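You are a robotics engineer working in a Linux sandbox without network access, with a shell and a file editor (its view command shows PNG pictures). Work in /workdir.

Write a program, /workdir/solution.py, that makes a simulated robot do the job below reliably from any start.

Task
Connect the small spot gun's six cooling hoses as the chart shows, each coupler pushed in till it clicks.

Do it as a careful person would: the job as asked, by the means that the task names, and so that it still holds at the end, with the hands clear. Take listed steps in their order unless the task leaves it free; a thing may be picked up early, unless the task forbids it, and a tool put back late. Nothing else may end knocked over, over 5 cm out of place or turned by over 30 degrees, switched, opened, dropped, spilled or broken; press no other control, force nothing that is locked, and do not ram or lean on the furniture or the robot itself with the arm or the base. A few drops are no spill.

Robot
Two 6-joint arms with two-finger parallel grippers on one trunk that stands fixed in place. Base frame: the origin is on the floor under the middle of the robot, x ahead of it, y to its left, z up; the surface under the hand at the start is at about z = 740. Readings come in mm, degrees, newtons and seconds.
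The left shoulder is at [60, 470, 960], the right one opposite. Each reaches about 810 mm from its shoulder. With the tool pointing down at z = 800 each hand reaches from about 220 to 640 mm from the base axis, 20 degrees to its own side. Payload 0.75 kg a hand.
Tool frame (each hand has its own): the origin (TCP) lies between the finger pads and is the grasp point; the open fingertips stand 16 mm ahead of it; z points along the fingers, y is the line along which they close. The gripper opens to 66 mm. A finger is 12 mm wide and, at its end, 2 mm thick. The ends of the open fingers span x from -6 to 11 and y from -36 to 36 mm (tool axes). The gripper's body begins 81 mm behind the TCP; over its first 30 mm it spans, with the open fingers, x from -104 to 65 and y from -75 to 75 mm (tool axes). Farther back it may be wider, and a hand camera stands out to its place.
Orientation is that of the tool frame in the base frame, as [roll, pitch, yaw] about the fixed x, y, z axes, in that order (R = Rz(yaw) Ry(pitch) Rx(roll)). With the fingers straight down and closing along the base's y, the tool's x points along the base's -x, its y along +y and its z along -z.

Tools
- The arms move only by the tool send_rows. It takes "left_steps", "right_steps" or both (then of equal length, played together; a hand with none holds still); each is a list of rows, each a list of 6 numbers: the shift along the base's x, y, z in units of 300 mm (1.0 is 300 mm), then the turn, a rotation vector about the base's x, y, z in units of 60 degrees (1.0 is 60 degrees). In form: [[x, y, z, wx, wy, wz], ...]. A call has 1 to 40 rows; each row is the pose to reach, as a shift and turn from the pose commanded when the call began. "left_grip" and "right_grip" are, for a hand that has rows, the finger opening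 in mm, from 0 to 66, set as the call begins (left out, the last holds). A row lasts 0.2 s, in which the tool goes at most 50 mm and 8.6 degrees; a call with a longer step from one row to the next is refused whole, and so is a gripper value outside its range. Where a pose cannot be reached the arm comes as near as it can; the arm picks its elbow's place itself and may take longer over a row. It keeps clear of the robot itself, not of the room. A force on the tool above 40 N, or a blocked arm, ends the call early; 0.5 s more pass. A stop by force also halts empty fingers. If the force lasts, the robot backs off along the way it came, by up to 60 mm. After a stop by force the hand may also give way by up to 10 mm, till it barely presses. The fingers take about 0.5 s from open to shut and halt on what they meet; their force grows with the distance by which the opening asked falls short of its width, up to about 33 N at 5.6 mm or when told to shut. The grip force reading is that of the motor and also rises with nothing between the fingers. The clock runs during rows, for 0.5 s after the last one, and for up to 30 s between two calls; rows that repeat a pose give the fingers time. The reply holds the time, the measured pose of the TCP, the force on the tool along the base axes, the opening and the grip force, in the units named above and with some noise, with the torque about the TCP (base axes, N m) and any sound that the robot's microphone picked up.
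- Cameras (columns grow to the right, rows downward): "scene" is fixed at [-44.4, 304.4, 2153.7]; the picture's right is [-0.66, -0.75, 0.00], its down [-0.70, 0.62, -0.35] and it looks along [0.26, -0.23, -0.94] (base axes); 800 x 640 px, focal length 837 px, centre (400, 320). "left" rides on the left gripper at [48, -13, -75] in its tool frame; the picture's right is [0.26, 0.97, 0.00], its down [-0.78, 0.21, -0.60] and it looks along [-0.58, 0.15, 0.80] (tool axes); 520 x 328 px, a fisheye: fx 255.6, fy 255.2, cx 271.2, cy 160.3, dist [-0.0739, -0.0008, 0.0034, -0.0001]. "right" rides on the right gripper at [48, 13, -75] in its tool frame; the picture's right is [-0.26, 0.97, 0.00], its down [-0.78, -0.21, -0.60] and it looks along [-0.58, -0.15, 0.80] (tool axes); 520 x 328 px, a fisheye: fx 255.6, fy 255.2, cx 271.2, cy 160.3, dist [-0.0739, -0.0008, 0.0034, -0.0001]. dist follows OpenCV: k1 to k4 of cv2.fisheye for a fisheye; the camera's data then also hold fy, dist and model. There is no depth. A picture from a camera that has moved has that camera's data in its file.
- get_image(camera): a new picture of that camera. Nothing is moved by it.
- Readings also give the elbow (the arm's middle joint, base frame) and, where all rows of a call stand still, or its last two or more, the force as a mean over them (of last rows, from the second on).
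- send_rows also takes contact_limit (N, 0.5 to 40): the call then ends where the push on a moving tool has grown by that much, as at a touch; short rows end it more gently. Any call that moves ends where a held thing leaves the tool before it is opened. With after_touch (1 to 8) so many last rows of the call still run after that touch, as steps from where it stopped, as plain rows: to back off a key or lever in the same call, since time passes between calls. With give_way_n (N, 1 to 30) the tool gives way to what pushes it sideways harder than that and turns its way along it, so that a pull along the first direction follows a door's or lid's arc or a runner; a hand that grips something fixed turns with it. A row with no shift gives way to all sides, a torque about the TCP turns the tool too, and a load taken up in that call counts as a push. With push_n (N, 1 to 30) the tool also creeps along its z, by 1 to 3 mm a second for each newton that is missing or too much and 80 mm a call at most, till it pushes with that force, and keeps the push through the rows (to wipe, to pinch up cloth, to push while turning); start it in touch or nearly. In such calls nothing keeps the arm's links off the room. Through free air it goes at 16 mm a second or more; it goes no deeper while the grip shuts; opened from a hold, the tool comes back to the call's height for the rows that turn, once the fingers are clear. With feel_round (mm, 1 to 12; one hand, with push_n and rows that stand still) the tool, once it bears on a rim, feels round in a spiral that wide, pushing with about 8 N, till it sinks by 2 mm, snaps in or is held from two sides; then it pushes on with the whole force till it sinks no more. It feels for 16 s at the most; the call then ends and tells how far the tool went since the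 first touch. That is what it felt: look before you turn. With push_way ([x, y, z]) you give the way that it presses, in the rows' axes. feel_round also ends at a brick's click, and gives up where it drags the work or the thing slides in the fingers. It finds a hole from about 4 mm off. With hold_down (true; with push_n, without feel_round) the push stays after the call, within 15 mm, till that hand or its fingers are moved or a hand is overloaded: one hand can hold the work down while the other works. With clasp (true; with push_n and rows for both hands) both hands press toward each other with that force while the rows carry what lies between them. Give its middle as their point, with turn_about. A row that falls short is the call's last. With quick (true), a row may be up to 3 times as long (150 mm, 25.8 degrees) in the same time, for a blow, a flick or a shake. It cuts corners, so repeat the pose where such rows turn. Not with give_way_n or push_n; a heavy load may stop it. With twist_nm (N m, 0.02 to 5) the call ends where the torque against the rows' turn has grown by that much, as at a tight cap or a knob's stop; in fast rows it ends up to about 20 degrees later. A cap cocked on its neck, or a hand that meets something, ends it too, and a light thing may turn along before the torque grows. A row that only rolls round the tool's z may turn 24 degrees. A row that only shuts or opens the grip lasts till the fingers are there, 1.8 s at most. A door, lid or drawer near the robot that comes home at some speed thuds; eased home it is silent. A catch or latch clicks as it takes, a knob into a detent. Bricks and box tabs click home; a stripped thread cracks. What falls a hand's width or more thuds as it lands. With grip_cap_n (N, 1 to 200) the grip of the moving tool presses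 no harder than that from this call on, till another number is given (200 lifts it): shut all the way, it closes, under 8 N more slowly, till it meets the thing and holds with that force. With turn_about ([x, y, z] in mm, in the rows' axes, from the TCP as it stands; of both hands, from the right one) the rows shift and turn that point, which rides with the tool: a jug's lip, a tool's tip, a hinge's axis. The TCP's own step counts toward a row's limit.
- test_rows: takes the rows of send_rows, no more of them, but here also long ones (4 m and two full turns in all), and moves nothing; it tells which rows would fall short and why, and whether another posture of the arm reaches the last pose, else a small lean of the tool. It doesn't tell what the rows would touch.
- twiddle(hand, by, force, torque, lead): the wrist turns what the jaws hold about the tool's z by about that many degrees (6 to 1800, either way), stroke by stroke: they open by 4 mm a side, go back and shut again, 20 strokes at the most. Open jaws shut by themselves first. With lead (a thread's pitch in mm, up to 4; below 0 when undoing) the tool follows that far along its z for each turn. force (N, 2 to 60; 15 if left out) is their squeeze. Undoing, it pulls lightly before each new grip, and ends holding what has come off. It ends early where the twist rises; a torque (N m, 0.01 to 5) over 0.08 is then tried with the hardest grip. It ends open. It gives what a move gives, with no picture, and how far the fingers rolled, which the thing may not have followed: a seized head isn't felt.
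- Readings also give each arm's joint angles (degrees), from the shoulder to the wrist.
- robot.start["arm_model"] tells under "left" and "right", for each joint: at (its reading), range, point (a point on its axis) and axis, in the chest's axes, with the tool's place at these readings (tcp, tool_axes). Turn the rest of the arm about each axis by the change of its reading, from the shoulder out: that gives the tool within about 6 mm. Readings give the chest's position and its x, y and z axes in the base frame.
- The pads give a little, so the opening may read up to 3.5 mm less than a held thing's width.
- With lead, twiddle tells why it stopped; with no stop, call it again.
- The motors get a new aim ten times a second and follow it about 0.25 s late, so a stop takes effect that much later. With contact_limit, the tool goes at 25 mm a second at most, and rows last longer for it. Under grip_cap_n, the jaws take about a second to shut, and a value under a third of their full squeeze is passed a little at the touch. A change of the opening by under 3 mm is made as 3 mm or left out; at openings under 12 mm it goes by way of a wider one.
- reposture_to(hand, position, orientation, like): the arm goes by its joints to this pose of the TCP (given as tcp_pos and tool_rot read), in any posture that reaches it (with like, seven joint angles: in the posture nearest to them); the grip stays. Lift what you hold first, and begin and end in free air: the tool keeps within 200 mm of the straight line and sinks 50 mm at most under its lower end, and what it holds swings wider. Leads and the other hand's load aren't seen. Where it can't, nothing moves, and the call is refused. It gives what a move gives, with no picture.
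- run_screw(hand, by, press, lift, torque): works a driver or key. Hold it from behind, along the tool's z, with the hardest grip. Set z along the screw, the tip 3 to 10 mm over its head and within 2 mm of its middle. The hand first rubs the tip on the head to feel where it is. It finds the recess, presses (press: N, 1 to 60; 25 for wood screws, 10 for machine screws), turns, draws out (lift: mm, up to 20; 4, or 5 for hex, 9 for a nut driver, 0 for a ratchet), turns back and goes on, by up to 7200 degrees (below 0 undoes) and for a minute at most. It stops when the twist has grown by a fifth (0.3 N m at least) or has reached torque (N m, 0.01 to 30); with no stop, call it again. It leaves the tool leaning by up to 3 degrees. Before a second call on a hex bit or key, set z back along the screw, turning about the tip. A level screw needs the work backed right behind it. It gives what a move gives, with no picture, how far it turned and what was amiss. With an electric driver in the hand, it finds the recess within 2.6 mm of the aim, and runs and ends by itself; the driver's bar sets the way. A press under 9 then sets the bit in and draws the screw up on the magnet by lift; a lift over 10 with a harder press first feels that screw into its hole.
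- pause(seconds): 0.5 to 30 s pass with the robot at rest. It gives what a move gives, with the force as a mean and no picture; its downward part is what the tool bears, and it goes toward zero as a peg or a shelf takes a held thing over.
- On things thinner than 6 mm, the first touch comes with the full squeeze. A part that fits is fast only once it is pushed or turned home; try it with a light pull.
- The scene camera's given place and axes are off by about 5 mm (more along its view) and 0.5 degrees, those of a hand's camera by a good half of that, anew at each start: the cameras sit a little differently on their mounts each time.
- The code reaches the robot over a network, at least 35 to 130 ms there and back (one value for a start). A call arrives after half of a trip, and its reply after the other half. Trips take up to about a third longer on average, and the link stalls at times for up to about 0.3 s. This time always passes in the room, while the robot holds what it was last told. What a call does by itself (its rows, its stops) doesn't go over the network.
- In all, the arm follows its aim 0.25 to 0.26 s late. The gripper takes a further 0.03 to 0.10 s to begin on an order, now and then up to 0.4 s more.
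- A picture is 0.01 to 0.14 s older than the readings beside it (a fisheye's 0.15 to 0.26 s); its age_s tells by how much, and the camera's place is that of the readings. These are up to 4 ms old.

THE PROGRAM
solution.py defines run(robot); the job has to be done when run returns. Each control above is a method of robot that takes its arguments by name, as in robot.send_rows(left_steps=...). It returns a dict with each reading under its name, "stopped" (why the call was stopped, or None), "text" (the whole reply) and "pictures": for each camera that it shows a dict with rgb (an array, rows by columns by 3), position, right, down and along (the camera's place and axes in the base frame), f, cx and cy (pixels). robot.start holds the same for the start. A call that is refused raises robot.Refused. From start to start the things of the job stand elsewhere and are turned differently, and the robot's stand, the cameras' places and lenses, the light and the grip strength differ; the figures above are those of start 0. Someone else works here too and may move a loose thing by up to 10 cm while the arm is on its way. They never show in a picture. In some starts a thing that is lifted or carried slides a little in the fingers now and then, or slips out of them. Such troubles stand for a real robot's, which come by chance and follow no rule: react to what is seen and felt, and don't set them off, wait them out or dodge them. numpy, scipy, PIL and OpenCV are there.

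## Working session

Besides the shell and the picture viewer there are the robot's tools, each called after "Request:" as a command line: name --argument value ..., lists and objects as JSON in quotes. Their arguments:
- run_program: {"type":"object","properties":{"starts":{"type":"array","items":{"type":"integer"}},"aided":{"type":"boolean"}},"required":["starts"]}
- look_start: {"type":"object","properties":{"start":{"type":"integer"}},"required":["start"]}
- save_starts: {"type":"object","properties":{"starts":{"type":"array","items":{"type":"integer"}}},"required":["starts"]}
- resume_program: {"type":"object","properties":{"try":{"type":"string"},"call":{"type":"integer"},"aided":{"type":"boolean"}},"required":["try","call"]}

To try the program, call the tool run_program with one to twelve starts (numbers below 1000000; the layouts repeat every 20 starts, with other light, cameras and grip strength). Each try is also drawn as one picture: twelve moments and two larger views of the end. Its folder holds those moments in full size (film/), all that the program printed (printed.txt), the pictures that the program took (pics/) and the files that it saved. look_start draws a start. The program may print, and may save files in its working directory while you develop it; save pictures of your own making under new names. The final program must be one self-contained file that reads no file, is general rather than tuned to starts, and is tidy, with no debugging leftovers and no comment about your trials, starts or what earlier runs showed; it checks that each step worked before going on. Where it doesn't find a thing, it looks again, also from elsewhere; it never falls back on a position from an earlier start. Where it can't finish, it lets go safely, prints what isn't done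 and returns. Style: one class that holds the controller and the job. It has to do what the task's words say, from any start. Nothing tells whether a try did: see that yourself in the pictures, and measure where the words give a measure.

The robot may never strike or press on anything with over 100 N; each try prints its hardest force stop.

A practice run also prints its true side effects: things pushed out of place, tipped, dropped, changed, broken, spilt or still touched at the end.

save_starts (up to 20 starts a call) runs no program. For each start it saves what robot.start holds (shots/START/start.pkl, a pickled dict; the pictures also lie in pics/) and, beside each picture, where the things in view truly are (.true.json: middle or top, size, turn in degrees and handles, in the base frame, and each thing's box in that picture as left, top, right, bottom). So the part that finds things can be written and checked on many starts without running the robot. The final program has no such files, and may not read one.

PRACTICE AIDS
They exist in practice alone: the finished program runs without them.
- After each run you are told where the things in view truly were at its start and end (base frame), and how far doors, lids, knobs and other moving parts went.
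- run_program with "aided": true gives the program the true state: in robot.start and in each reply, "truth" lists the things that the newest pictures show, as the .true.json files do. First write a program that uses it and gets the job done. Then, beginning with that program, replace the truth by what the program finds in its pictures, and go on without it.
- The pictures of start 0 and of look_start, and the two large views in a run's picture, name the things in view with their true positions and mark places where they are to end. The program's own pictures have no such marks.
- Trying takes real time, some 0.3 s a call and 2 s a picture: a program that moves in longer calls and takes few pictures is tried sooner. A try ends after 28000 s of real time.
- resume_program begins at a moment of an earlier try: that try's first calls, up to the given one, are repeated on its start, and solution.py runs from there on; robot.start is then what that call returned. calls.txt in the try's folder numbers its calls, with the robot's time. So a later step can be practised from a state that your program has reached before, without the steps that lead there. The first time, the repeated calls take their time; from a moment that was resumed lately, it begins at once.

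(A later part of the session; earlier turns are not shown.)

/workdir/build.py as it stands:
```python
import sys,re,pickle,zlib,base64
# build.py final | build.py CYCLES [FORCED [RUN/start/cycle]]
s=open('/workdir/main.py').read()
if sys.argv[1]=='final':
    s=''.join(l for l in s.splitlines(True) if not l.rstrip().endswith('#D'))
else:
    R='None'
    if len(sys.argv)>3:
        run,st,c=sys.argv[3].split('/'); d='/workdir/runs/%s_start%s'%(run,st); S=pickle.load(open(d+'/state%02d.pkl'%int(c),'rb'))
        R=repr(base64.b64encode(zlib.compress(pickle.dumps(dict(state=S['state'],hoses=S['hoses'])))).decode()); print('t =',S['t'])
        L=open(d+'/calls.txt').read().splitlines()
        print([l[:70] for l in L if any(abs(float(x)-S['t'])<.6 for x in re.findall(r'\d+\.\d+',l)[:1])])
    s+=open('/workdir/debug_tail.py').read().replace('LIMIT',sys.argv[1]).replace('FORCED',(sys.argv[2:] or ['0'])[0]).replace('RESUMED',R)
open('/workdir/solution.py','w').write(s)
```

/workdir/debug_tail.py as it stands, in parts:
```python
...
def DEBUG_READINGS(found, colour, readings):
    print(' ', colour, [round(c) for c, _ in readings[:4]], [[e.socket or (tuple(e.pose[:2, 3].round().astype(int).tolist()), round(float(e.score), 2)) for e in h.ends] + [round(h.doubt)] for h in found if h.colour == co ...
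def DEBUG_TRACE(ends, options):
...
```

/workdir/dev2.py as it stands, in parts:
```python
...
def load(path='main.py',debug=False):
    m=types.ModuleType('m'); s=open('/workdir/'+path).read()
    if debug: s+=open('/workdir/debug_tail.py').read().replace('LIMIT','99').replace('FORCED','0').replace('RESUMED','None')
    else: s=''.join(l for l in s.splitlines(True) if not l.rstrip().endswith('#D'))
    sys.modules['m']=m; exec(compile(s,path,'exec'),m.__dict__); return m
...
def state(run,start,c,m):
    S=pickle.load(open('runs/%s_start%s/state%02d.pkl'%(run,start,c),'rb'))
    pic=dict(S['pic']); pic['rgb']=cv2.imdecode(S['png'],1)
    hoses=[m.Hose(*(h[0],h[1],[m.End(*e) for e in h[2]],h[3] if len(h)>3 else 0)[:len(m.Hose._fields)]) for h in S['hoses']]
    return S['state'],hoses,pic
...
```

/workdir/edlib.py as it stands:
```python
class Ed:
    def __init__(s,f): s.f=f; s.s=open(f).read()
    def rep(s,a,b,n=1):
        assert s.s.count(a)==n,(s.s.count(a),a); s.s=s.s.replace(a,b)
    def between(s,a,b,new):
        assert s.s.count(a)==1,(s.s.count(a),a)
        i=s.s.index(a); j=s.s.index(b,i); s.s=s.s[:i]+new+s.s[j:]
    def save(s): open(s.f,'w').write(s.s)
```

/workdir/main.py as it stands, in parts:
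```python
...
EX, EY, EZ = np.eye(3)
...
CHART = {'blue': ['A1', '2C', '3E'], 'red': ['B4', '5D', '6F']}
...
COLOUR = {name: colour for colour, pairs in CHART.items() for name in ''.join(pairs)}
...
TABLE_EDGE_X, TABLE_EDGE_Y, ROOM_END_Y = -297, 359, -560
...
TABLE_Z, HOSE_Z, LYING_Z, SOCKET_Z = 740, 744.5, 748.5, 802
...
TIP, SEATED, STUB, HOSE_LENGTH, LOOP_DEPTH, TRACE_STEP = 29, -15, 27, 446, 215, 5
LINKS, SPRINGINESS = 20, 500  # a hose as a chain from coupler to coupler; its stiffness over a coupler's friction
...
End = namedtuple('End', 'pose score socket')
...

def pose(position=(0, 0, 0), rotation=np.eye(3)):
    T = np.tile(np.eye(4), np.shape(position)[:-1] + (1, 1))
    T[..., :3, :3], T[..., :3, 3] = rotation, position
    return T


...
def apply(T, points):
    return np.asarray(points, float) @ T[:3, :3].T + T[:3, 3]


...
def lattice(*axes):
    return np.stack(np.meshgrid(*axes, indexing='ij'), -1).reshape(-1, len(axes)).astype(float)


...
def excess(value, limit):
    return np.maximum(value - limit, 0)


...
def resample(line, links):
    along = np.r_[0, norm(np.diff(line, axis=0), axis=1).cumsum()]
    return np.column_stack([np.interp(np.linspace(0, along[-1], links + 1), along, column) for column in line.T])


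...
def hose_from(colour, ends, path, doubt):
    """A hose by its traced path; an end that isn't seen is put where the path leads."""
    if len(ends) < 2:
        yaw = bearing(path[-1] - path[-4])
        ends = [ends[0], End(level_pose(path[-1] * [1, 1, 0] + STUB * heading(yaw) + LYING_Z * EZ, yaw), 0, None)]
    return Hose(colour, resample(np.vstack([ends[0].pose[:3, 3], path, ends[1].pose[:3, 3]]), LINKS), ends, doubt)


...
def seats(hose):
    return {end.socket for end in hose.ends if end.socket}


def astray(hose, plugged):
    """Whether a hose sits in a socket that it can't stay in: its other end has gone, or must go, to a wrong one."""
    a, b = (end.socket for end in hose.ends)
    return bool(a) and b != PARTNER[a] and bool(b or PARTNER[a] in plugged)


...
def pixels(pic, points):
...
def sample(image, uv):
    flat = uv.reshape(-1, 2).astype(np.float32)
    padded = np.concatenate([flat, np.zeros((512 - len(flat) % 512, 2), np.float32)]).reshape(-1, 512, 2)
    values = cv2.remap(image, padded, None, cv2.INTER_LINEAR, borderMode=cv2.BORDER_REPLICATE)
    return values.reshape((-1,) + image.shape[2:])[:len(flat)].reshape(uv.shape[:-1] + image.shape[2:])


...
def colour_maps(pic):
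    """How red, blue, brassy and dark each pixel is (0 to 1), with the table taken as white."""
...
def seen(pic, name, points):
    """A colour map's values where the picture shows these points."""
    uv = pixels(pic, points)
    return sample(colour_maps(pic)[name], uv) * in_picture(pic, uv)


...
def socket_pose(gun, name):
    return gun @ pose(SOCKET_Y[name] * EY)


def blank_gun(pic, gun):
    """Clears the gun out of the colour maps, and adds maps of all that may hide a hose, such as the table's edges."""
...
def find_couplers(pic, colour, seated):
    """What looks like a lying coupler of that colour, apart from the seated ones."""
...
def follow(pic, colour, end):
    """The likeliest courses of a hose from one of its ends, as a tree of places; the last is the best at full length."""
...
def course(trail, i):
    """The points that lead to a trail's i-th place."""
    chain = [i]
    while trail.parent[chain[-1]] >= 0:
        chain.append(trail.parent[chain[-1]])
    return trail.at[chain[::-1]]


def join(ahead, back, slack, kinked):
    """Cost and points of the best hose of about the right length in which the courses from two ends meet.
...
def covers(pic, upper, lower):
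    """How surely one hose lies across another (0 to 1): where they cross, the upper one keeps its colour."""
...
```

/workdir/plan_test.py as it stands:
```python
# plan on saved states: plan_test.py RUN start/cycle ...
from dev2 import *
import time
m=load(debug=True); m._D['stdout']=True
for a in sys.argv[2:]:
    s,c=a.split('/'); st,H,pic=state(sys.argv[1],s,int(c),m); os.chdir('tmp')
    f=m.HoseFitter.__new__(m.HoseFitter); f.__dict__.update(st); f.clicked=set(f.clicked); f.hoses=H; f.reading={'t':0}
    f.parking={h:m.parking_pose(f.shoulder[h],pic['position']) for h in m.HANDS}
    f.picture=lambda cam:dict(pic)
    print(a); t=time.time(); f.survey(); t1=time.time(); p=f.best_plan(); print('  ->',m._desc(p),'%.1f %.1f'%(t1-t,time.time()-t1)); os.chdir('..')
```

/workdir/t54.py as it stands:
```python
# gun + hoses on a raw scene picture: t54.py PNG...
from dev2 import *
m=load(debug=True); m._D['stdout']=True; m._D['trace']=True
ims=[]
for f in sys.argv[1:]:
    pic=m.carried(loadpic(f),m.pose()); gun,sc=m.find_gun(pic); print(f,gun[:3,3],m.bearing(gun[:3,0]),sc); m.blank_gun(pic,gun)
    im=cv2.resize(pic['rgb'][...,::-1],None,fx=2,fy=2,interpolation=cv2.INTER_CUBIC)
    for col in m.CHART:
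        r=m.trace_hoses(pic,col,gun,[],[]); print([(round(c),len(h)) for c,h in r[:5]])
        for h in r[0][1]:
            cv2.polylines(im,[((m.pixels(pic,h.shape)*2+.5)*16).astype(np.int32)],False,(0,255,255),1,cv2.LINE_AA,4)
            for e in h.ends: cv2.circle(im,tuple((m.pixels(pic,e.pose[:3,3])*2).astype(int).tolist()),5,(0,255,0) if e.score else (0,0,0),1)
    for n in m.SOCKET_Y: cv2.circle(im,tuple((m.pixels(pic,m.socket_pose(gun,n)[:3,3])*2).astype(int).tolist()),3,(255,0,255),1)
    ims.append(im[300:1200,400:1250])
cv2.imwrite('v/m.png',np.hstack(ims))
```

View /workdir/v/m.png

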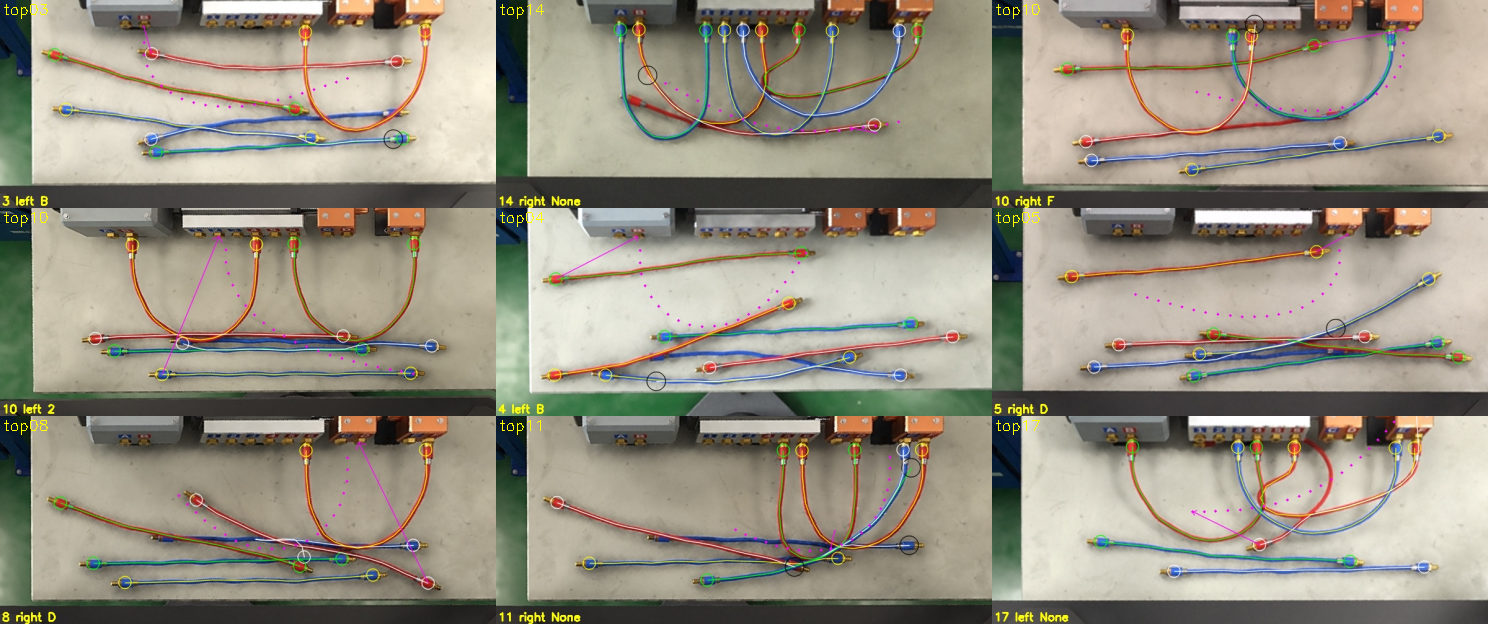

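```bash
cd /workdir && cp main.py main_043.py && cat > e64.py <<'E'
from edlib import Ed
e=Ed('main.py')
e.between('def possible_hoses(','def covers(','''def lone_hose(colour, end, trail):
    return hose_from(colour, [end], course(trail, -1), trail.cost[-1] + 6)


def possible_hoses(pic, colour, ends):
    """The likeliest hose from each end alone, and between any two."""
    trails = [follow(pic, colour, end) for end in ends]
    hoses = [lone_hose(colour, end, trail) for end, trail in zip(ends, trails)]
    for (a, ahead), (b, back) in itertools.combinations(zip(ends, trails), 2):
        slack = 5 + 6 * (bool(a.socket) + bool(b.socket))
        misfit, path = min(join(ahead, back, slack, False), join(ahead, back, 25, True), key=itemgetter(0))
        if misfit < np.inf:
            hoses.append(hose_from(colour, [a, b], path, misfit))
    return hoses


def hose_cost(hose, plugged, known):
    """A hose is the likelier for lying or sitting where a known hose did, and for joining the sockets that it should."""
    stayed = any(norm(hose.shape - old.shape[::way], axis=1).max() < 18 for old in known for way in (1, -1))
    settled = len(seats(hose)) == 2 and seats(hose) in map(seats, known)
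    couplers = sum(30 * (end.score - .4) for end in hose.ends if end.score)
    return hose.doubt - couplers - 5 * stayed - 15 * settled + 14 * astray(hose, plugged)


def readings_of(pic, colour, gun, candidates, cost_of):
    """Sets of these hoses with their costs, best first. A good set accounts for all that is seen, and for nothing twice."""
    hoses = sorted(candidates, key=cost_of)[:40]
    costs = [cost_of(hose) - 100 * len(seats(hose)) for hose in hoses]
    spots = lattice(np.arange(TABLE_EDGE_X, 40, 4), np.arange(ROOM_END_Y, TABLE_EDGE_Y, 4), [HOSE_Z - SOCKET_Z])
    spots = pixels(pic, apply(gun, spots)[seen(pic, colour, apply(gun, spots)) > .6])
    lines = [resample(hose.shape, 10 * LINKS) for hose in hoses]
    gaps = np.array([KDTree(pixels(pic, line)).query(spots)[0] for line in lines] + [99 + spots[:, 0]])
    shared = np.array([(KDTree(line[:, :2]).query(np.array(lines)[:, ::5, :2])[0] < 4).sum(1) for line in lines])
    readings = []
    for count in range(len(CHART[colour]) + 1):
        for chosen in itertools.combinations(range(len(hoses)), count):
            used = [id(end) for k in chosen for end in hoses[k].ends]
            if len(set(used)) == len(used):
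                unexplained = gaps[[*chosen, -1]].min(0) > 6.5
                twice = sum(.5 * shared[pair] + 3 * excess(shared[pair], 24) for pair in itertools.combinations(chosen, 2))
                cost = sum(costs[k] for k in chosen) + .3 * unexplained.sum() + twice + 50 * (len(CHART[colour]) - count)
                doubts = [hoses[k].doubt + .3 * (gaps[k][unexplained] < 16).sum() for k in chosen]
                readings.append((cost, [hoses[k]._replace(doubt=doubt) for k, doubt in zip(chosen, doubts)]))
    return sorted(readings, key=itemgetter(0))[:30]


def without(pic, colour, hoses):
    """The picture with these hoses taken for things that may hide a hose of that colour."""
    maps, lines = dict(colour_maps(pic)), [pixels(pic, hose.shape).round().astype(np.int32) for hose in hoses]
    taken = cv2.polylines(np.zeros_like(maps[colour]), lines, False, 1, 4)
    maps[colour], maps['over ' + colour] = maps[colour] * (1 - taken), np.maximum(maps['over ' + colour], taken)
    return dict(pic, maps=maps)


def trace_hoses(pic, colour, gun, plugged, known):
    """The likeliest ways to read the picture as the hoses of that colour, best first: cost and hoses.

    A hose without a clear second end may have been traced along another, so it is followed again with those left out.
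    """
    seated = [End(socket_pose(gun, name) @ pose(SEATED * EX), 1, name) for name in plugged if COLOUR[name] == colour]
    candidates = possible_hoses(pic, colour, seated + find_couplers(pic, colour, seated))
    cost_of = partial(hose_cost, plugged=plugged, known=known)
    readings = readings_of(pic, colour, gun, candidates, cost_of)
    best, again = readings[0][1], []
    for hose in best:
        if hose.ends[1].score < .55:
            rest = without(pic, colour, [other for other in best if other is not hose])
            again.append(lone_hose(colour, hose.ends[0], follow(rest, colour, hose.ends[0])))
    return readings_of(pic, colour, gun, candidates + again, cost_of) if again else readings


''')
e.save()
E
python3 e64.py; cat > t57.py <<'E'
# retrace saved states with two versions: t57.py OLD run/start/cycle...
from dev2 import *
ms=[load(sys.argv[1]),load()]; out=[]
for a in sys.argv[2:]:
    run,s,c=a.split('/')
    for m in ms:
        st,H,pic=state(run,s,int(c),m); gun=st['gun']; m.blank_gun(pic,gun)
        try: known=state(run,s,int(c)-1,m)[1]
        except Exception: known=[]
        S=.5; x1=gun[0,3]+40; y1=gun[1,3]+380; xs=x1-np.arange(int(350*S))/S; ys=y1-np.arange(int(940*S))/S; cam=pic['position']
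        o=m.sample(pic['rgb'],m.pixels(pic,m.lattice(xs,ys,[m.LYING_Z]))).reshape(len(xs),len(ys),3)[...,::-1].copy()
        def uv(P):
            P=np.atleast_2d(P); P=cam+(P-cam)*((m.LYING_Z-cam[2])/(P[:,2]-cam[2]))[:,None]; return np.column_stack([(y1-P[:,1])*S,(x1-P[:,0])*S])
        txt=a
        for col in m.CHART:
            r=m.trace_hoses(pic,col,gun,st['plugged'],known); txt+=' %d'%(r[0][0]+100*(m is ms[1])*sum(m.COLOUR[n]==col for n in st['plugged']))
            for k,h in enumerate(r[0][1]):
                cl=[(0,255,255),(0,255,0),(255,255,255)][k]
                cv2.polylines(o,[(uv(h.shape)*16).astype(np.int32)],False,cl,1,cv2.LINE_AA,4)
                for e in h.ends: cv2.circle(o,tuple(uv(e.pose[:3,3])[0].astype(int).tolist()),6 if e.score else 9,cl if e.score else (0,0,0),1,cv2.LINE_AA)
        cv2.putText(o,txt,(3,170),0,.45,(0,255,255),1); out.append(o)
while len(out)%4: out.append(0*out[0])
cv2.imwrite('v/m.png',np.vstack([np.hstack(out[i:i+4]) for i in range(0,len(out),4)]))
E
time python3 t57.py main_043.py 024/22/3 024/27/14 024/29/10 031/60/10 031/73/4 034/109/5 036/137/8 036/137/11 036/130/9 036/130/13 024/30/17 031/73/10
```

```text
real	1m37.718s
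user	1m41.451s
sys	0m1.562s
```

View /workdir/v/m.png

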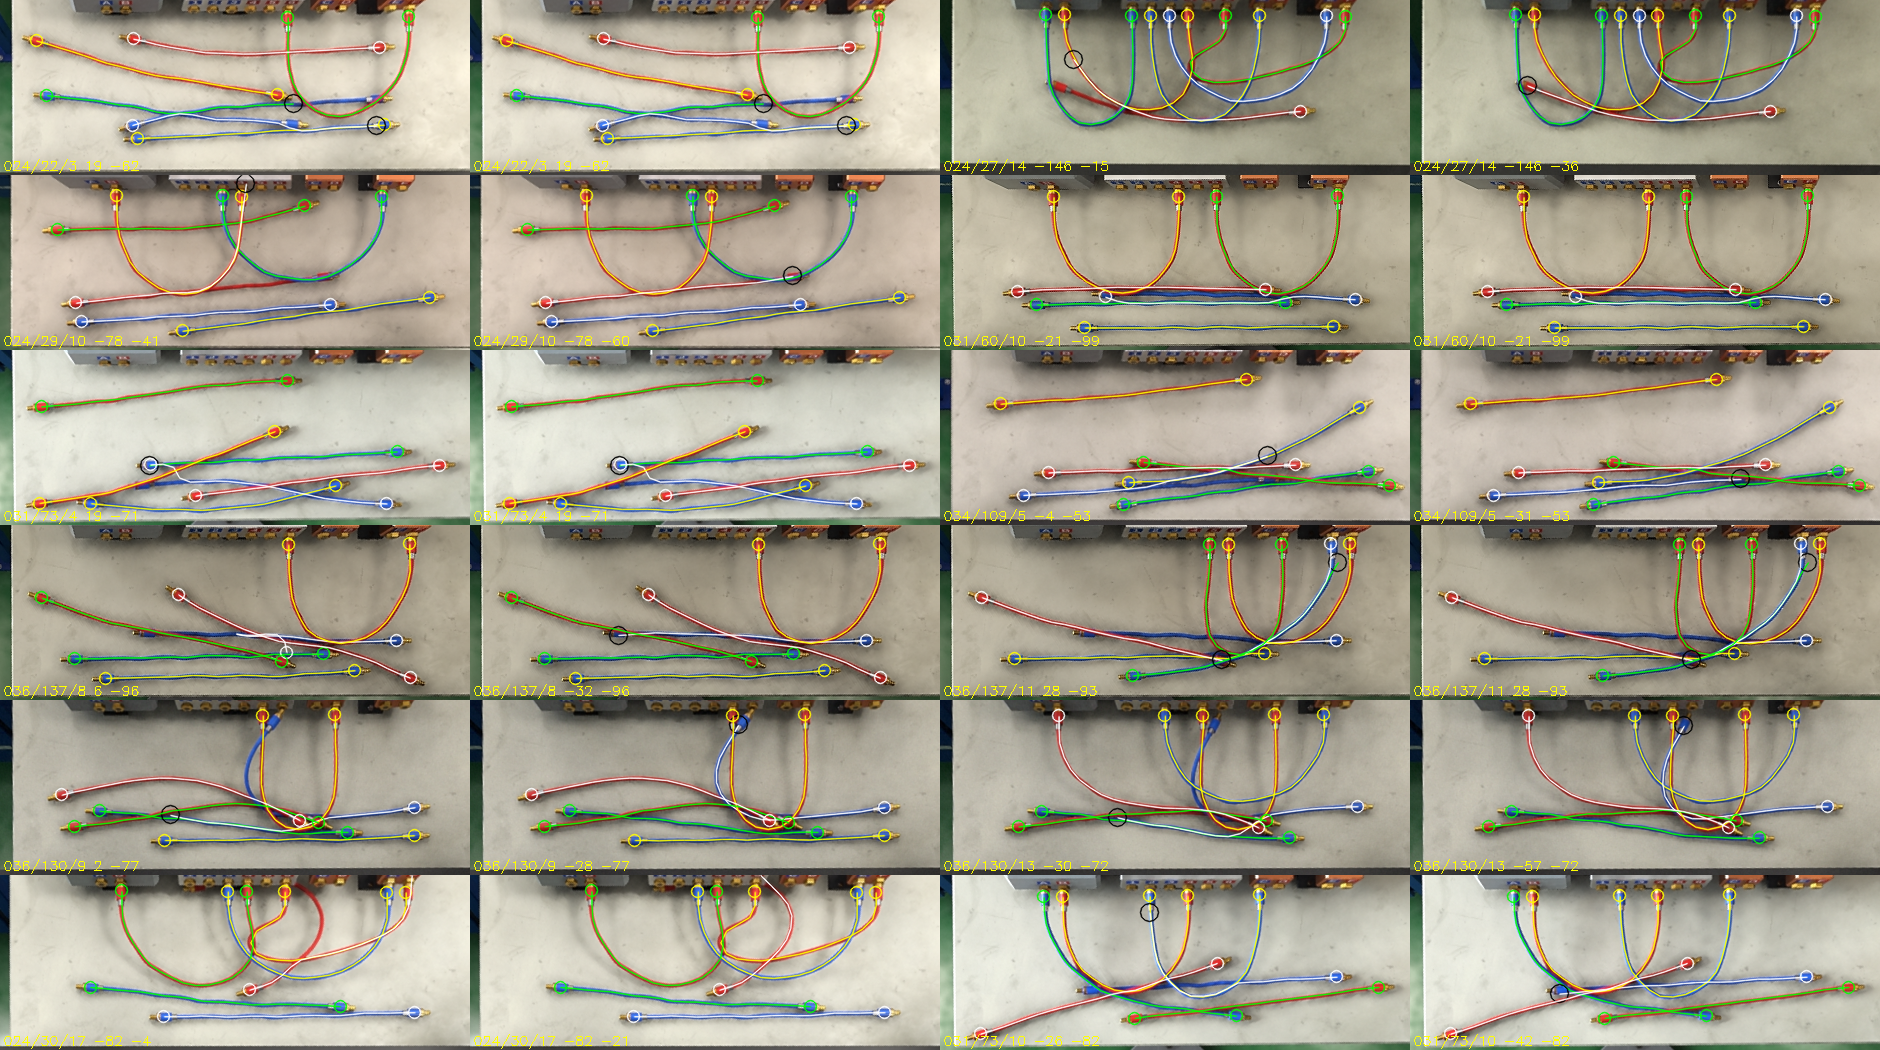

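```bash
cd /workdir && cat > e65.py <<'E'
from edlib import Ed
e=Ed('main.py')
e.between('''    A hose without a clear second end may have been''','def covers(','''    A clear end that finds no partner may have been followed along another hose; it is followed again without those.
    """
    seated = [End(socket_pose(gun, name) @ pose(SEATED * EX), 1, name) for name in plugged if COLOUR[name] == colour]
    ends = seated + find_couplers(pic, colour, seated)
    candidates, cost_of = possible_hoses(pic, colour, ends), partial(hose_cost, plugged=plugged, known=known)
    readings = readings_of(pic, colour, gun, candidates, cost_of)
    whole = [hose for hose in readings[0][1] if hose.ends[1].score > .55]
    if len(whole) == len(CHART[colour]):
        return readings
    rest, paired = without(pic, colour, whole), [id(end) for hose in whole for end in hose.ends]
    again = [lone_hose(colour, end, follow(rest, colour, end)) for end in ends if end.score > .55 and id(end) not in paired]
    return readings_of(pic, colour, gun, candidates + again, cost_of)


''')
e.save()
e=Ed('debug_tail.py')
e.rep("[round(c) for c, _ in readings[:4]]","[round(c + 100 * sum(len(seats(h)) for h in readings[0][1])) for c, _ in readings[:4]]")
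e.save()
E
python3 e65.py; sed -i 's/for m in ms:/for m in ms[-1:] if sys.argv[1]=="main.py" else ms:/' t57.py; time python3 t57.py main.py 024/22/3 024/27/14 024/29/10 031/60/10 031/73/4 034/109/5 036/137/8 036/137/11 036/130/9 036/130/13 024/30/17 031/73/10 024/22/4 024/28/16 024/30/33 036/130/25
```

```text
real	1m5.864s
user	1m8.060s
sys	0m1.303s
```

View /workdir/v/m.png

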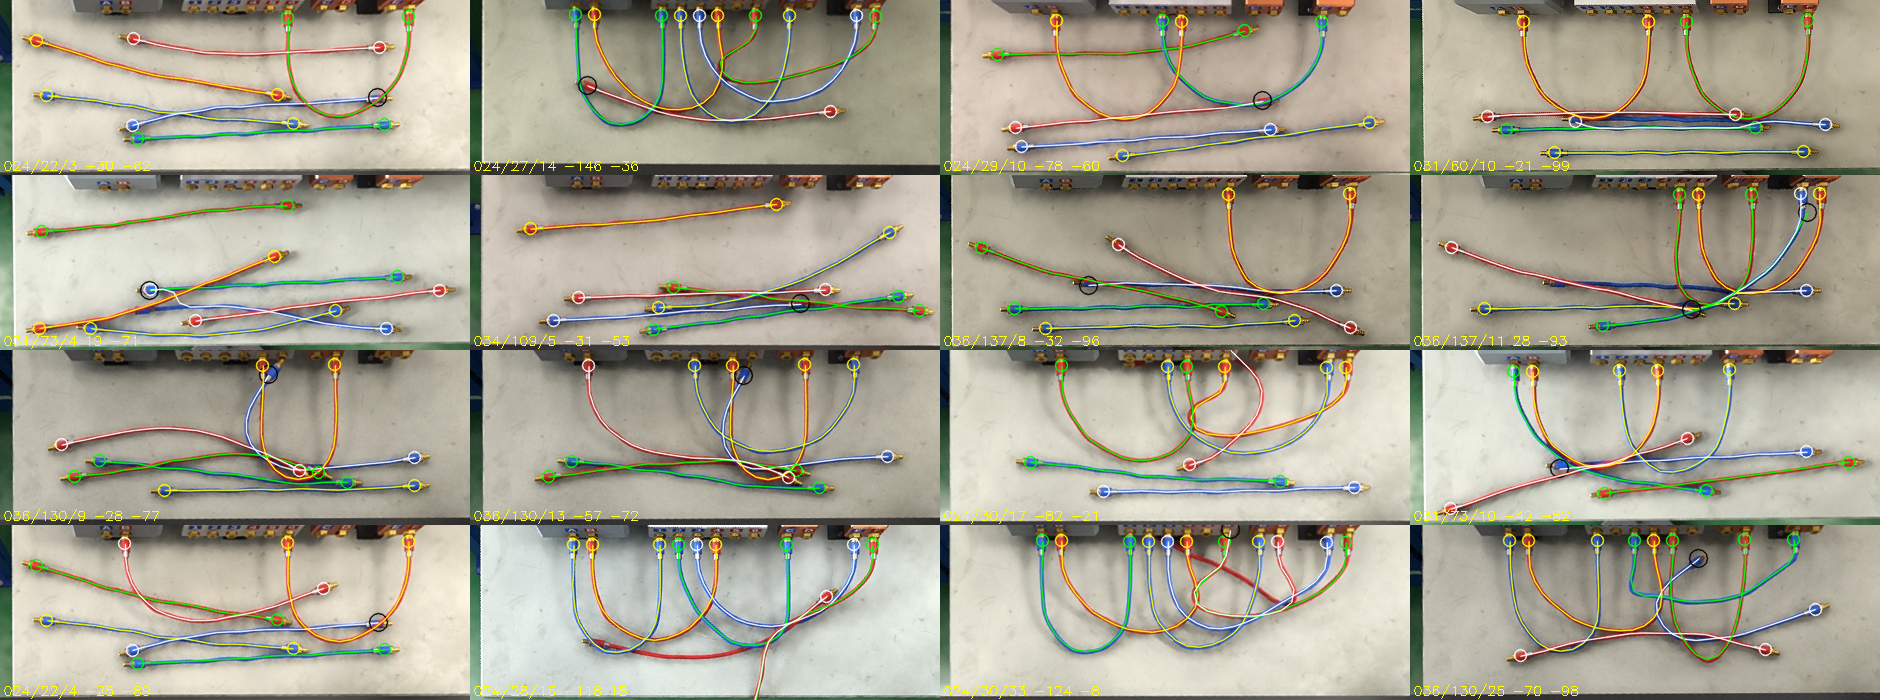

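```bash
cd /workdir && cat > e66.py <<'E'
from edlib import Ed
e=Ed('main.py')
e.between('''    whole = [hose for hose in readings[0][1]''','def covers(','''    best, again = readings[0][1], []
    whole = [hose for hose in best if hose.ends[1].score > .55]
    for end in ends:
        if end.score > .55 and not any(end is used for hose in whole for used in hose.ends):
            for others in (whole, [hose for hose in best if hose.ends[0] is not end]):
                again.append(lone_hose(colour, end, follow(without(pic, colour, others), colour, end)))
    return readings_of(pic, colour, gun, candidates + again, cost_of) if again else readings


''')
e.save()
E
python3 e66.py; python3 t57.py main.py 036/137/11 024/28/16 031/73/4 024/22/3;  python3 t54.py runs/036_start136/pics/004_scene.png runs/036_start136/pics/000_scene.png | cut -c1-200; python3 t57.py main.py 036/137/11 024/28/16 031/73/4 024/22/3; python3 plan_test.py 036 130/9 130/10 137/11 2>&1 | cut -c1-170; python3 build.py 70
```

```text
runs/036_start136/pics/004_scene.png [490.  94. 802.] 0.0 0.45881653
[(142, 1), (142, 1), (142, 1), (188, 0)]
[(104, 2), (104, 2), (104, 2), (104, 2), (104, 2)]
runs/036_start136/pics/000_scene.png [491.  95. 802.] -0.25 0.5011586
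[(-4, 3), (-4, 3), (-4, 3), (-4, 3), (-4, 3)]
[(-3, 3), (-3, 3), (-3, 3), (8, 3), (8, 3)]
130/9
  blue [-28, -28, -10, -10] [[((256, -266), 0.91), ((246, 234), 0.85), 7], [((262, -132), 0.85), ((304, 365), 0.88), 16], [((312, -266), 0.91), ((476, 27), 0.0), 31]]
  red [-83, -66, -66, -63] [['5', 'D', 11], [((274, 414), 0.94), ((281, -74), 0.85), 12], [((336, 440), 0.92), ((286, -36), 0.67), 10]]
    option 300 clearing_plans none
    option 345 clear [286. -36.] 56 left red (286,-36) yaw -119 end tilt 20 lean 0 -> ~ (267,-103) yaw -94
    option 345 clear [336. 440.] 11 left red (336,440) yaw 104 end tilt 20 lean 0 -> ~ (265,482) yaw 91
  -> 356 left red (336,440) yaw 104 end tilt 20 lean 0 -> ~ (265,482) yaw 91 5.1 0.7
130/10
  blue [-39, -39, -20, -20] [[((254, -265), 0.9), ((246, 234), 0.86), 5], [((252, -136), 0.87), ((304, 360), 0.86), 12], [((314, -272), 0.91), ((480, 19), 0.0), 26]]
  red [-78, -70, -68, -68] [['5', 'D', 13], [((372, 400), 0.94), ((286, -88), 0.79), 11], [((275, 407), 0.91), ((265, -84), 0.72), 14]]
    option 165 plug_plans none
    option 174 plug_ [286. -88.] 22 left red (286,-88) yaw -98 end tilt 20 lean 0 -> 4 0
    option 187 plug_ [372. 400.] 0 left red (372,400) yaw 90 end tilt 20 lean 0 -> B 0
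  -> 187 left red (372,400) yaw 90 end tilt 20 lean 0 -> B 0 6.5 0.5
137/11
  blue [19, 32, 38, 43] [[((273, 316), 0.87), ((283, -182), 0.76), 16], [((238, 80), 0.83), ((465, -330), 0.0), 11], ['E', ((309, -326), 0.82), 33]]
  red [-93, -93, -93, 7] [['F', '6', 13], ['D', '5', 18], [((395, 382), 0.98), ((270, -98), 0.0), 10]]
    option -100 plug_ [ 309. -326.] 48 right blue (309,-326) yaw -88 end tilt 28 lean 0 -> 3 16
    option -80 shift [ 309. -326.] 26 right blue (309,-326) yaw -88 end tilt 20 lean 0 flip -> ~ (360,-159) yaw -157
  -> -54 right blue (309,-326) yaw -88 end tilt 20 lean 0 flip -> ~ (360,-159) yaw -157 3.9 0.9
```

View /workdir/v/m.png

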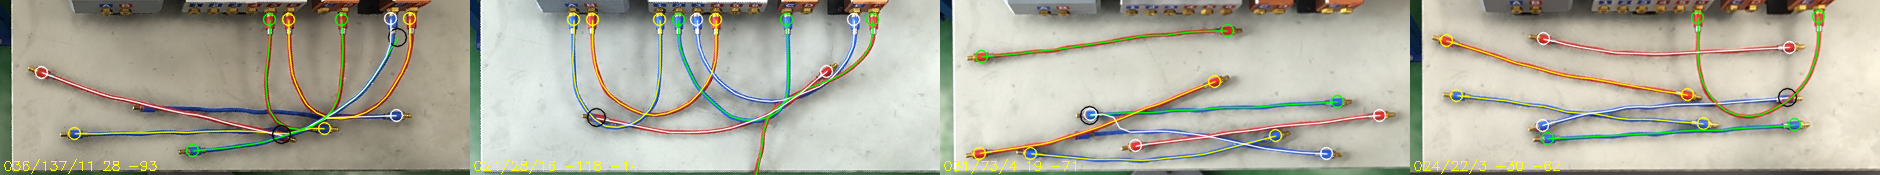

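```bash
cd /workdir && sed -i 's/whole = \[hose for hose in best if hose.ends\[1\].score > .55\]/whole = [hose for hose in best if hose.ends[1].score > .55 and hose.doubt < 28]/' main.py && python3 plan_test.py 036 137/11 137/12 2>&1 | cut -c1-170; python3 build.py 3
```

```text
137/11
  blue [-20, -17, -2, 0] [['E', ((238, 80), 0.83), 7], [((273, 316), 0.87), ((283, -182), 0.76), 15], [((309, -326), 0.82), ((324, 170), 0.0), 30]]
  red [-93, -93, -93, 7] [['F', '6', 13], ['D', '5', 18], [((395, 382), 0.98), ((270, -98), 0.0), 10]]
    option -100 plug_ [238.  80.] 6 left blue (238,80) yaw 96 end tilt 12 lean 10 -> 3 -24
  -> -94 left blue (238,80) yaw 96 end tilt 12 lean 10 -> 3 -24 5.1 0.2
137/12
  blue [2, 2, 2, 21] [['E', ((256, 44), 0.79), 8], [((273, 316), 0.87), ((283, -180), 0.0), 21], [((310, -327), 0.8), ((326, 168), 0.0), 33]]
  red [-118, -98, -95, -9] [['D', '5', 10], ['F', '6', 16], [((394, 382), 0.97), ((268, -98), 0.89), 4]]
    option -100 plug_ [256.  44.] 12 left blue (256,44) yaw 80 end tilt 12 lean 10 -> 3 -24
  -> -88 left blue (256,44) yaw 80 end tilt 12 lean 10 -> 3 -24 5.4 0.2
```

Request:
run_program --starts '[136]'

```text
start 136: the program ran to its end; ended at 186 s after 83 calls; force stops 0; side effects: none; picture: runs/044_start136/film.png
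truly, at the start (base frame, mm): blue cooling hose middle [255.0, -139.0, 745.0]; blue hose coupler middle [277.0, 110.0, 748.0], turned -5.0 degrees; blue hose coupler middle [248.0, -389.0, 748.0], turned 3.0 degrees; blue cooling hose middle [237.0, -56.0, 746.0]; blue hose coupler middle [261.0, 192.0, 748.0], turned 176.0 degrees; blue hose coupler middle [222.0, -306.0, 749.0], turned -5.0 degrees; blue cooling hose middle [298.0, 6.0, 745.0]; blue hose coupler middle [304.0, 256.0, 748.0], turned -1.0 degrees; blue hose coupler middle [292.0, -244.0, 748.0], turned -1.0 degrees; red cooling hose middle [342.0, 73.0, 745.0]; red hose coupler middle [346.0, 323.0, 748.0], turned 0.0 degrees; red hose coupler middle [339.0, -177.0, 748.0], turned 0.0 degrees; red cooling hose middle [419.0, -99.0, 745.0]; red hose coupler middle [367.0, 145.0, 748.0], turned 15.0 degrees; red hose coupler middle [460.0, -346.0, 748.0], turned 8.0 degrees; red cooling hose middle [424.0, -43.0, 748.0]
truly, at the end (base frame, mm): blue cooling hose middle [255.0, -139.0, 745.0]; blue hose coupler middle [276.0, 110.0, 749.0], turned -7.0 degrees; blue hose coupler middle [248.0, -389.0, 749.0], turned -178.0 degrees; blue cooling hose middle [237.0, -56.0, 746.0]; blue hose coupler middle [261.0, 192.0, 749.0], turned 176.0 degrees; blue hose coupler middle [222.0, -306.0, 749.0], turned -5.0 degrees; blue cooling hose middle [298.0, 6.0, 745.0]; blue hose coupler middle [304.0, 256.0, 748.0], turned -1.0 degrees; blue hose coupler middle [292.0, -244.0, 748.0], turned -1.0 degrees; red cooling hose middle [301.0, 32.0, 747.0]; red hose coupler middle [348.0, 278.0, 749.0], turned 171.0 degrees; red hose coupler middle [259.0, -214.0, 749.0], turned -8.0 degrees; red cooling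 hose middle [419.0, -99.0, 745.0]; red hose coupler middle [367.0, 145.0, 748.0], turned 13.0 degrees; red hose coupler middle [460.0, -346.0, 748.0], turned 6.0 degrees; red cooling hose middle [278.0, -69.0, 748.0]
cycle limit
```

```bash
cd /workdir && grep -v '^   at\|^   tip\|^   press' runs/044_start136/dbg.txt | cut -c1-190; ls runs/044_start136/pics | grep scene
```

```text
gun [489.5  93.5 802. ] -0.25 0.5222255
left fingers [-0.1 -3.2  2.6] 0.99
left socket [-5.7  1.  -3.9] [-1.6  1.2  2.3] 103.0
right fingers [ 1.5 -1.6 -5.5] 0.98
right socket [ -3.1 -24.1  -7.8] [ 0.2  2.1 -6.4] 157.0
  blue [-6, -6, -6, -6] [[((252, -382), 0.89), ((282, 114), 0.49), 8], [((225, -299), 0.86), ((267, 196), 0.0), 13], [((296, -237), 0.81), ((310, 259), 0.0), 16]]
  red [-1, -1, -1, 10] [[((407, -284), 0.9), ((434, 209), 0.57), 15], [((464, -338), 0.89), ((372, 148), 0.66), 18], [((344, -168), 0.85), ((353, 328), 0.0), 22]]
    option 260 clear [434. 209.] 74 left red (434,209) yaw 92 end tilt 20 lean -12 -> ~ (261,350) yaw 97
    option 260 clear [ 407. -284.] 81 right red (407,-284) yaw -97 end tilt 20 lean 0 flip -> ~ (277,-416) yaw -97
    option 260 clear [353. 328.] 117 left red (353,328) yaw 87 end tilt 20 lean 0 -> ~ (261,395) yaw 94
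    option 260 clear [ 344. -168.] 31 right red (344,-168) yaw -90 end tilt 20 lean 0 -> ~ (258,-205) yaw -95
== 1 t=50 real=51 291 right red (344,-168) yaw -90 end tilt 20 lean 0 -> ~ (258,-205) yaw -95
  aside -5.4 0.83
  hover: reg [ -7.4 -25.6  -4.1] 0.83 fit [ -7.9 -20.2  -3.5] [-0.  -3.2 -0.7] clear 0.81
  near: fit [ -6.3 -19.   -2.8] [ 0.  -4.2 -1.2] 0.77
  width 15.5 32.3
  blue [-11, -11, -11, -11] [[((251, -382), 0.89), ((281, 114), 0.52), 10], [((225, -299), 0.86), ((268, 196), 0.0), 14], [((296, -237), 0.82), ((311, 259), 0.0), 25]]
  red [-14, -14, -14, -3] [[((408, -284), 0.89), ((434, 209), 0.57), 16], [((464, -338), 0.88), ((372, 148), 0.66), 18], [((263, -206), 0.86), ((355, 282), 0.0), 17]]
    option 275 clear [434. 209.] 74 left red (434,209) yaw 92 end tilt 20 lean -12 -> ~ (261,335) yaw 97
    option 275 clear [ 408. -284.] 78 right red (408,-284) yaw -96 end tilt 20 lean 0 flip -> ~ (277,-416) yaw -97
    option 275 clear [355. 282.] 94 left red (355,282) yaw 77 end tilt 20 lean 0 -> ~ (301,334) yaw 88
    option 320 clear [372. 148.] 86 left red (372,148) yaw 104 end tilt 20 lean 0 -> ~ (260,275) yaw 99
    option 320 clear [ 464. -338.] 54 right red (464,-338) yaw -83 end tilt 20 lean 12 flip -> ~ (277,-416) yaw -95
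== 2 t=96 real=112 349 left red (434,209) yaw 92 end tilt 20 lean -12 -> ~ (261,335) yaw 97
  aside -0.0 0.82
  hover: reg [-8.7 -5.9 -1.9] 0.82 fit [-6.9  0.4 -5.8] [ 0.  -1.2 -2. ] clear 0.8
  near: fit [-6.5  0.7 -4.9] [-0.  -1.8 -2. ] 0.79
  width 15.7 32.7
  blue [-8, -8, -8, -8] [[((251, -382), 0.89), ((282, 114), 0.52), 8], [((225, -299), 0.86), ((267, 196), 0.0), 13], [((296, -237), 0.83), ((307, 259), 0.0), 32]]
  red [-4, -4, -2, 4] [[((464, -338), 0.9), ((372, 148), 0.67), 15], [((263, -206), 0.87), ((355, 281), 0.0), 17], [((396, -136), 0.8), ((262, 338), 0.45), 23]]
    option 290 clear [372. 148.] 100 left red (372,148) yaw 104 end tilt 20 lean 0 -> ~ (260,230) yaw 100
    option 290 clear [ 464. -338.] 58 right red (464,-338) yaw -81 end tilt 20 lean 12 flip -> ~ (277,-416) yaw -95
    option 290 clear [ 396. -136.] 16 right red (396,-136) yaw -70 end tilt 20 lean 0 -> ~ (288,-311) yaw -89
== 3 t=137 real=170 306 right red (396,-136) yaw -70 end tilt 20 lean 0 -> ~ (288,-311) yaw -89
  aside 1.7 0.87
  hover: reg [ -2.8 -26.3  -3.4] 0.87 fit [ -5.3 -20.8  -5.1] [-0.  -3.2 -2.2] clear 0.74
  near: fit [ -4.1 -20.   -3.9] [ 0.  -2.8 -2.4] 0.77
  width 15.5 33.0
  blue [-13, -13, -13, -13] [[((251, -382), 0.9), ((282, 114), 0.56), 9], [((225, -299), 0.86), ((267, 196), 0.0), 13], [((296, -237), 0.81), ((308, 259), 0.0), 26]]
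  red [-16, -16, -10, -2] [[((464, -338), 0.89), ((372, 148), 0.64), 16], [((286, -312), 0.9), ((294, 182), 0.53), 12], [((263, -206), 0.83), ((354, 282), 0.0), 18]]
    option 112 plug_ [ 464. -338.] 5 right red (464,-338) yaw -83 end tilt 20 lean 20 -> F 0
    option 116 plug_ [ 464. -338.] 5 right red (464,-338) yaw -83 end tilt 20 lean 20 -> D 0
== 4 t=185 real=243 117 right red (464,-338) yaw -83 end tilt 20 lean 20 -> F 0
000_scene.json
000_scene.png
004_scene.json
004_scene.png
037_scene.json
037_scene.png
060_scene.json
060_scene.png
081_scene.json
081_scene.png
103_scene.json
103_scene.png
```

View /workdir/runs/044_start136/pics/004_scene.png

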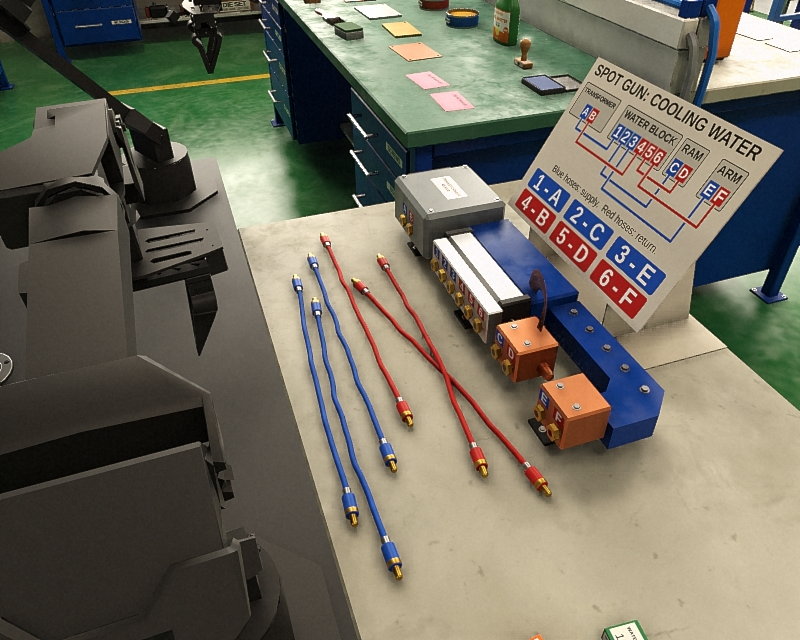

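```bash
cd /workdir && cp main.py main_045.py && python3 build.py 70
```

```text
(no output)
```

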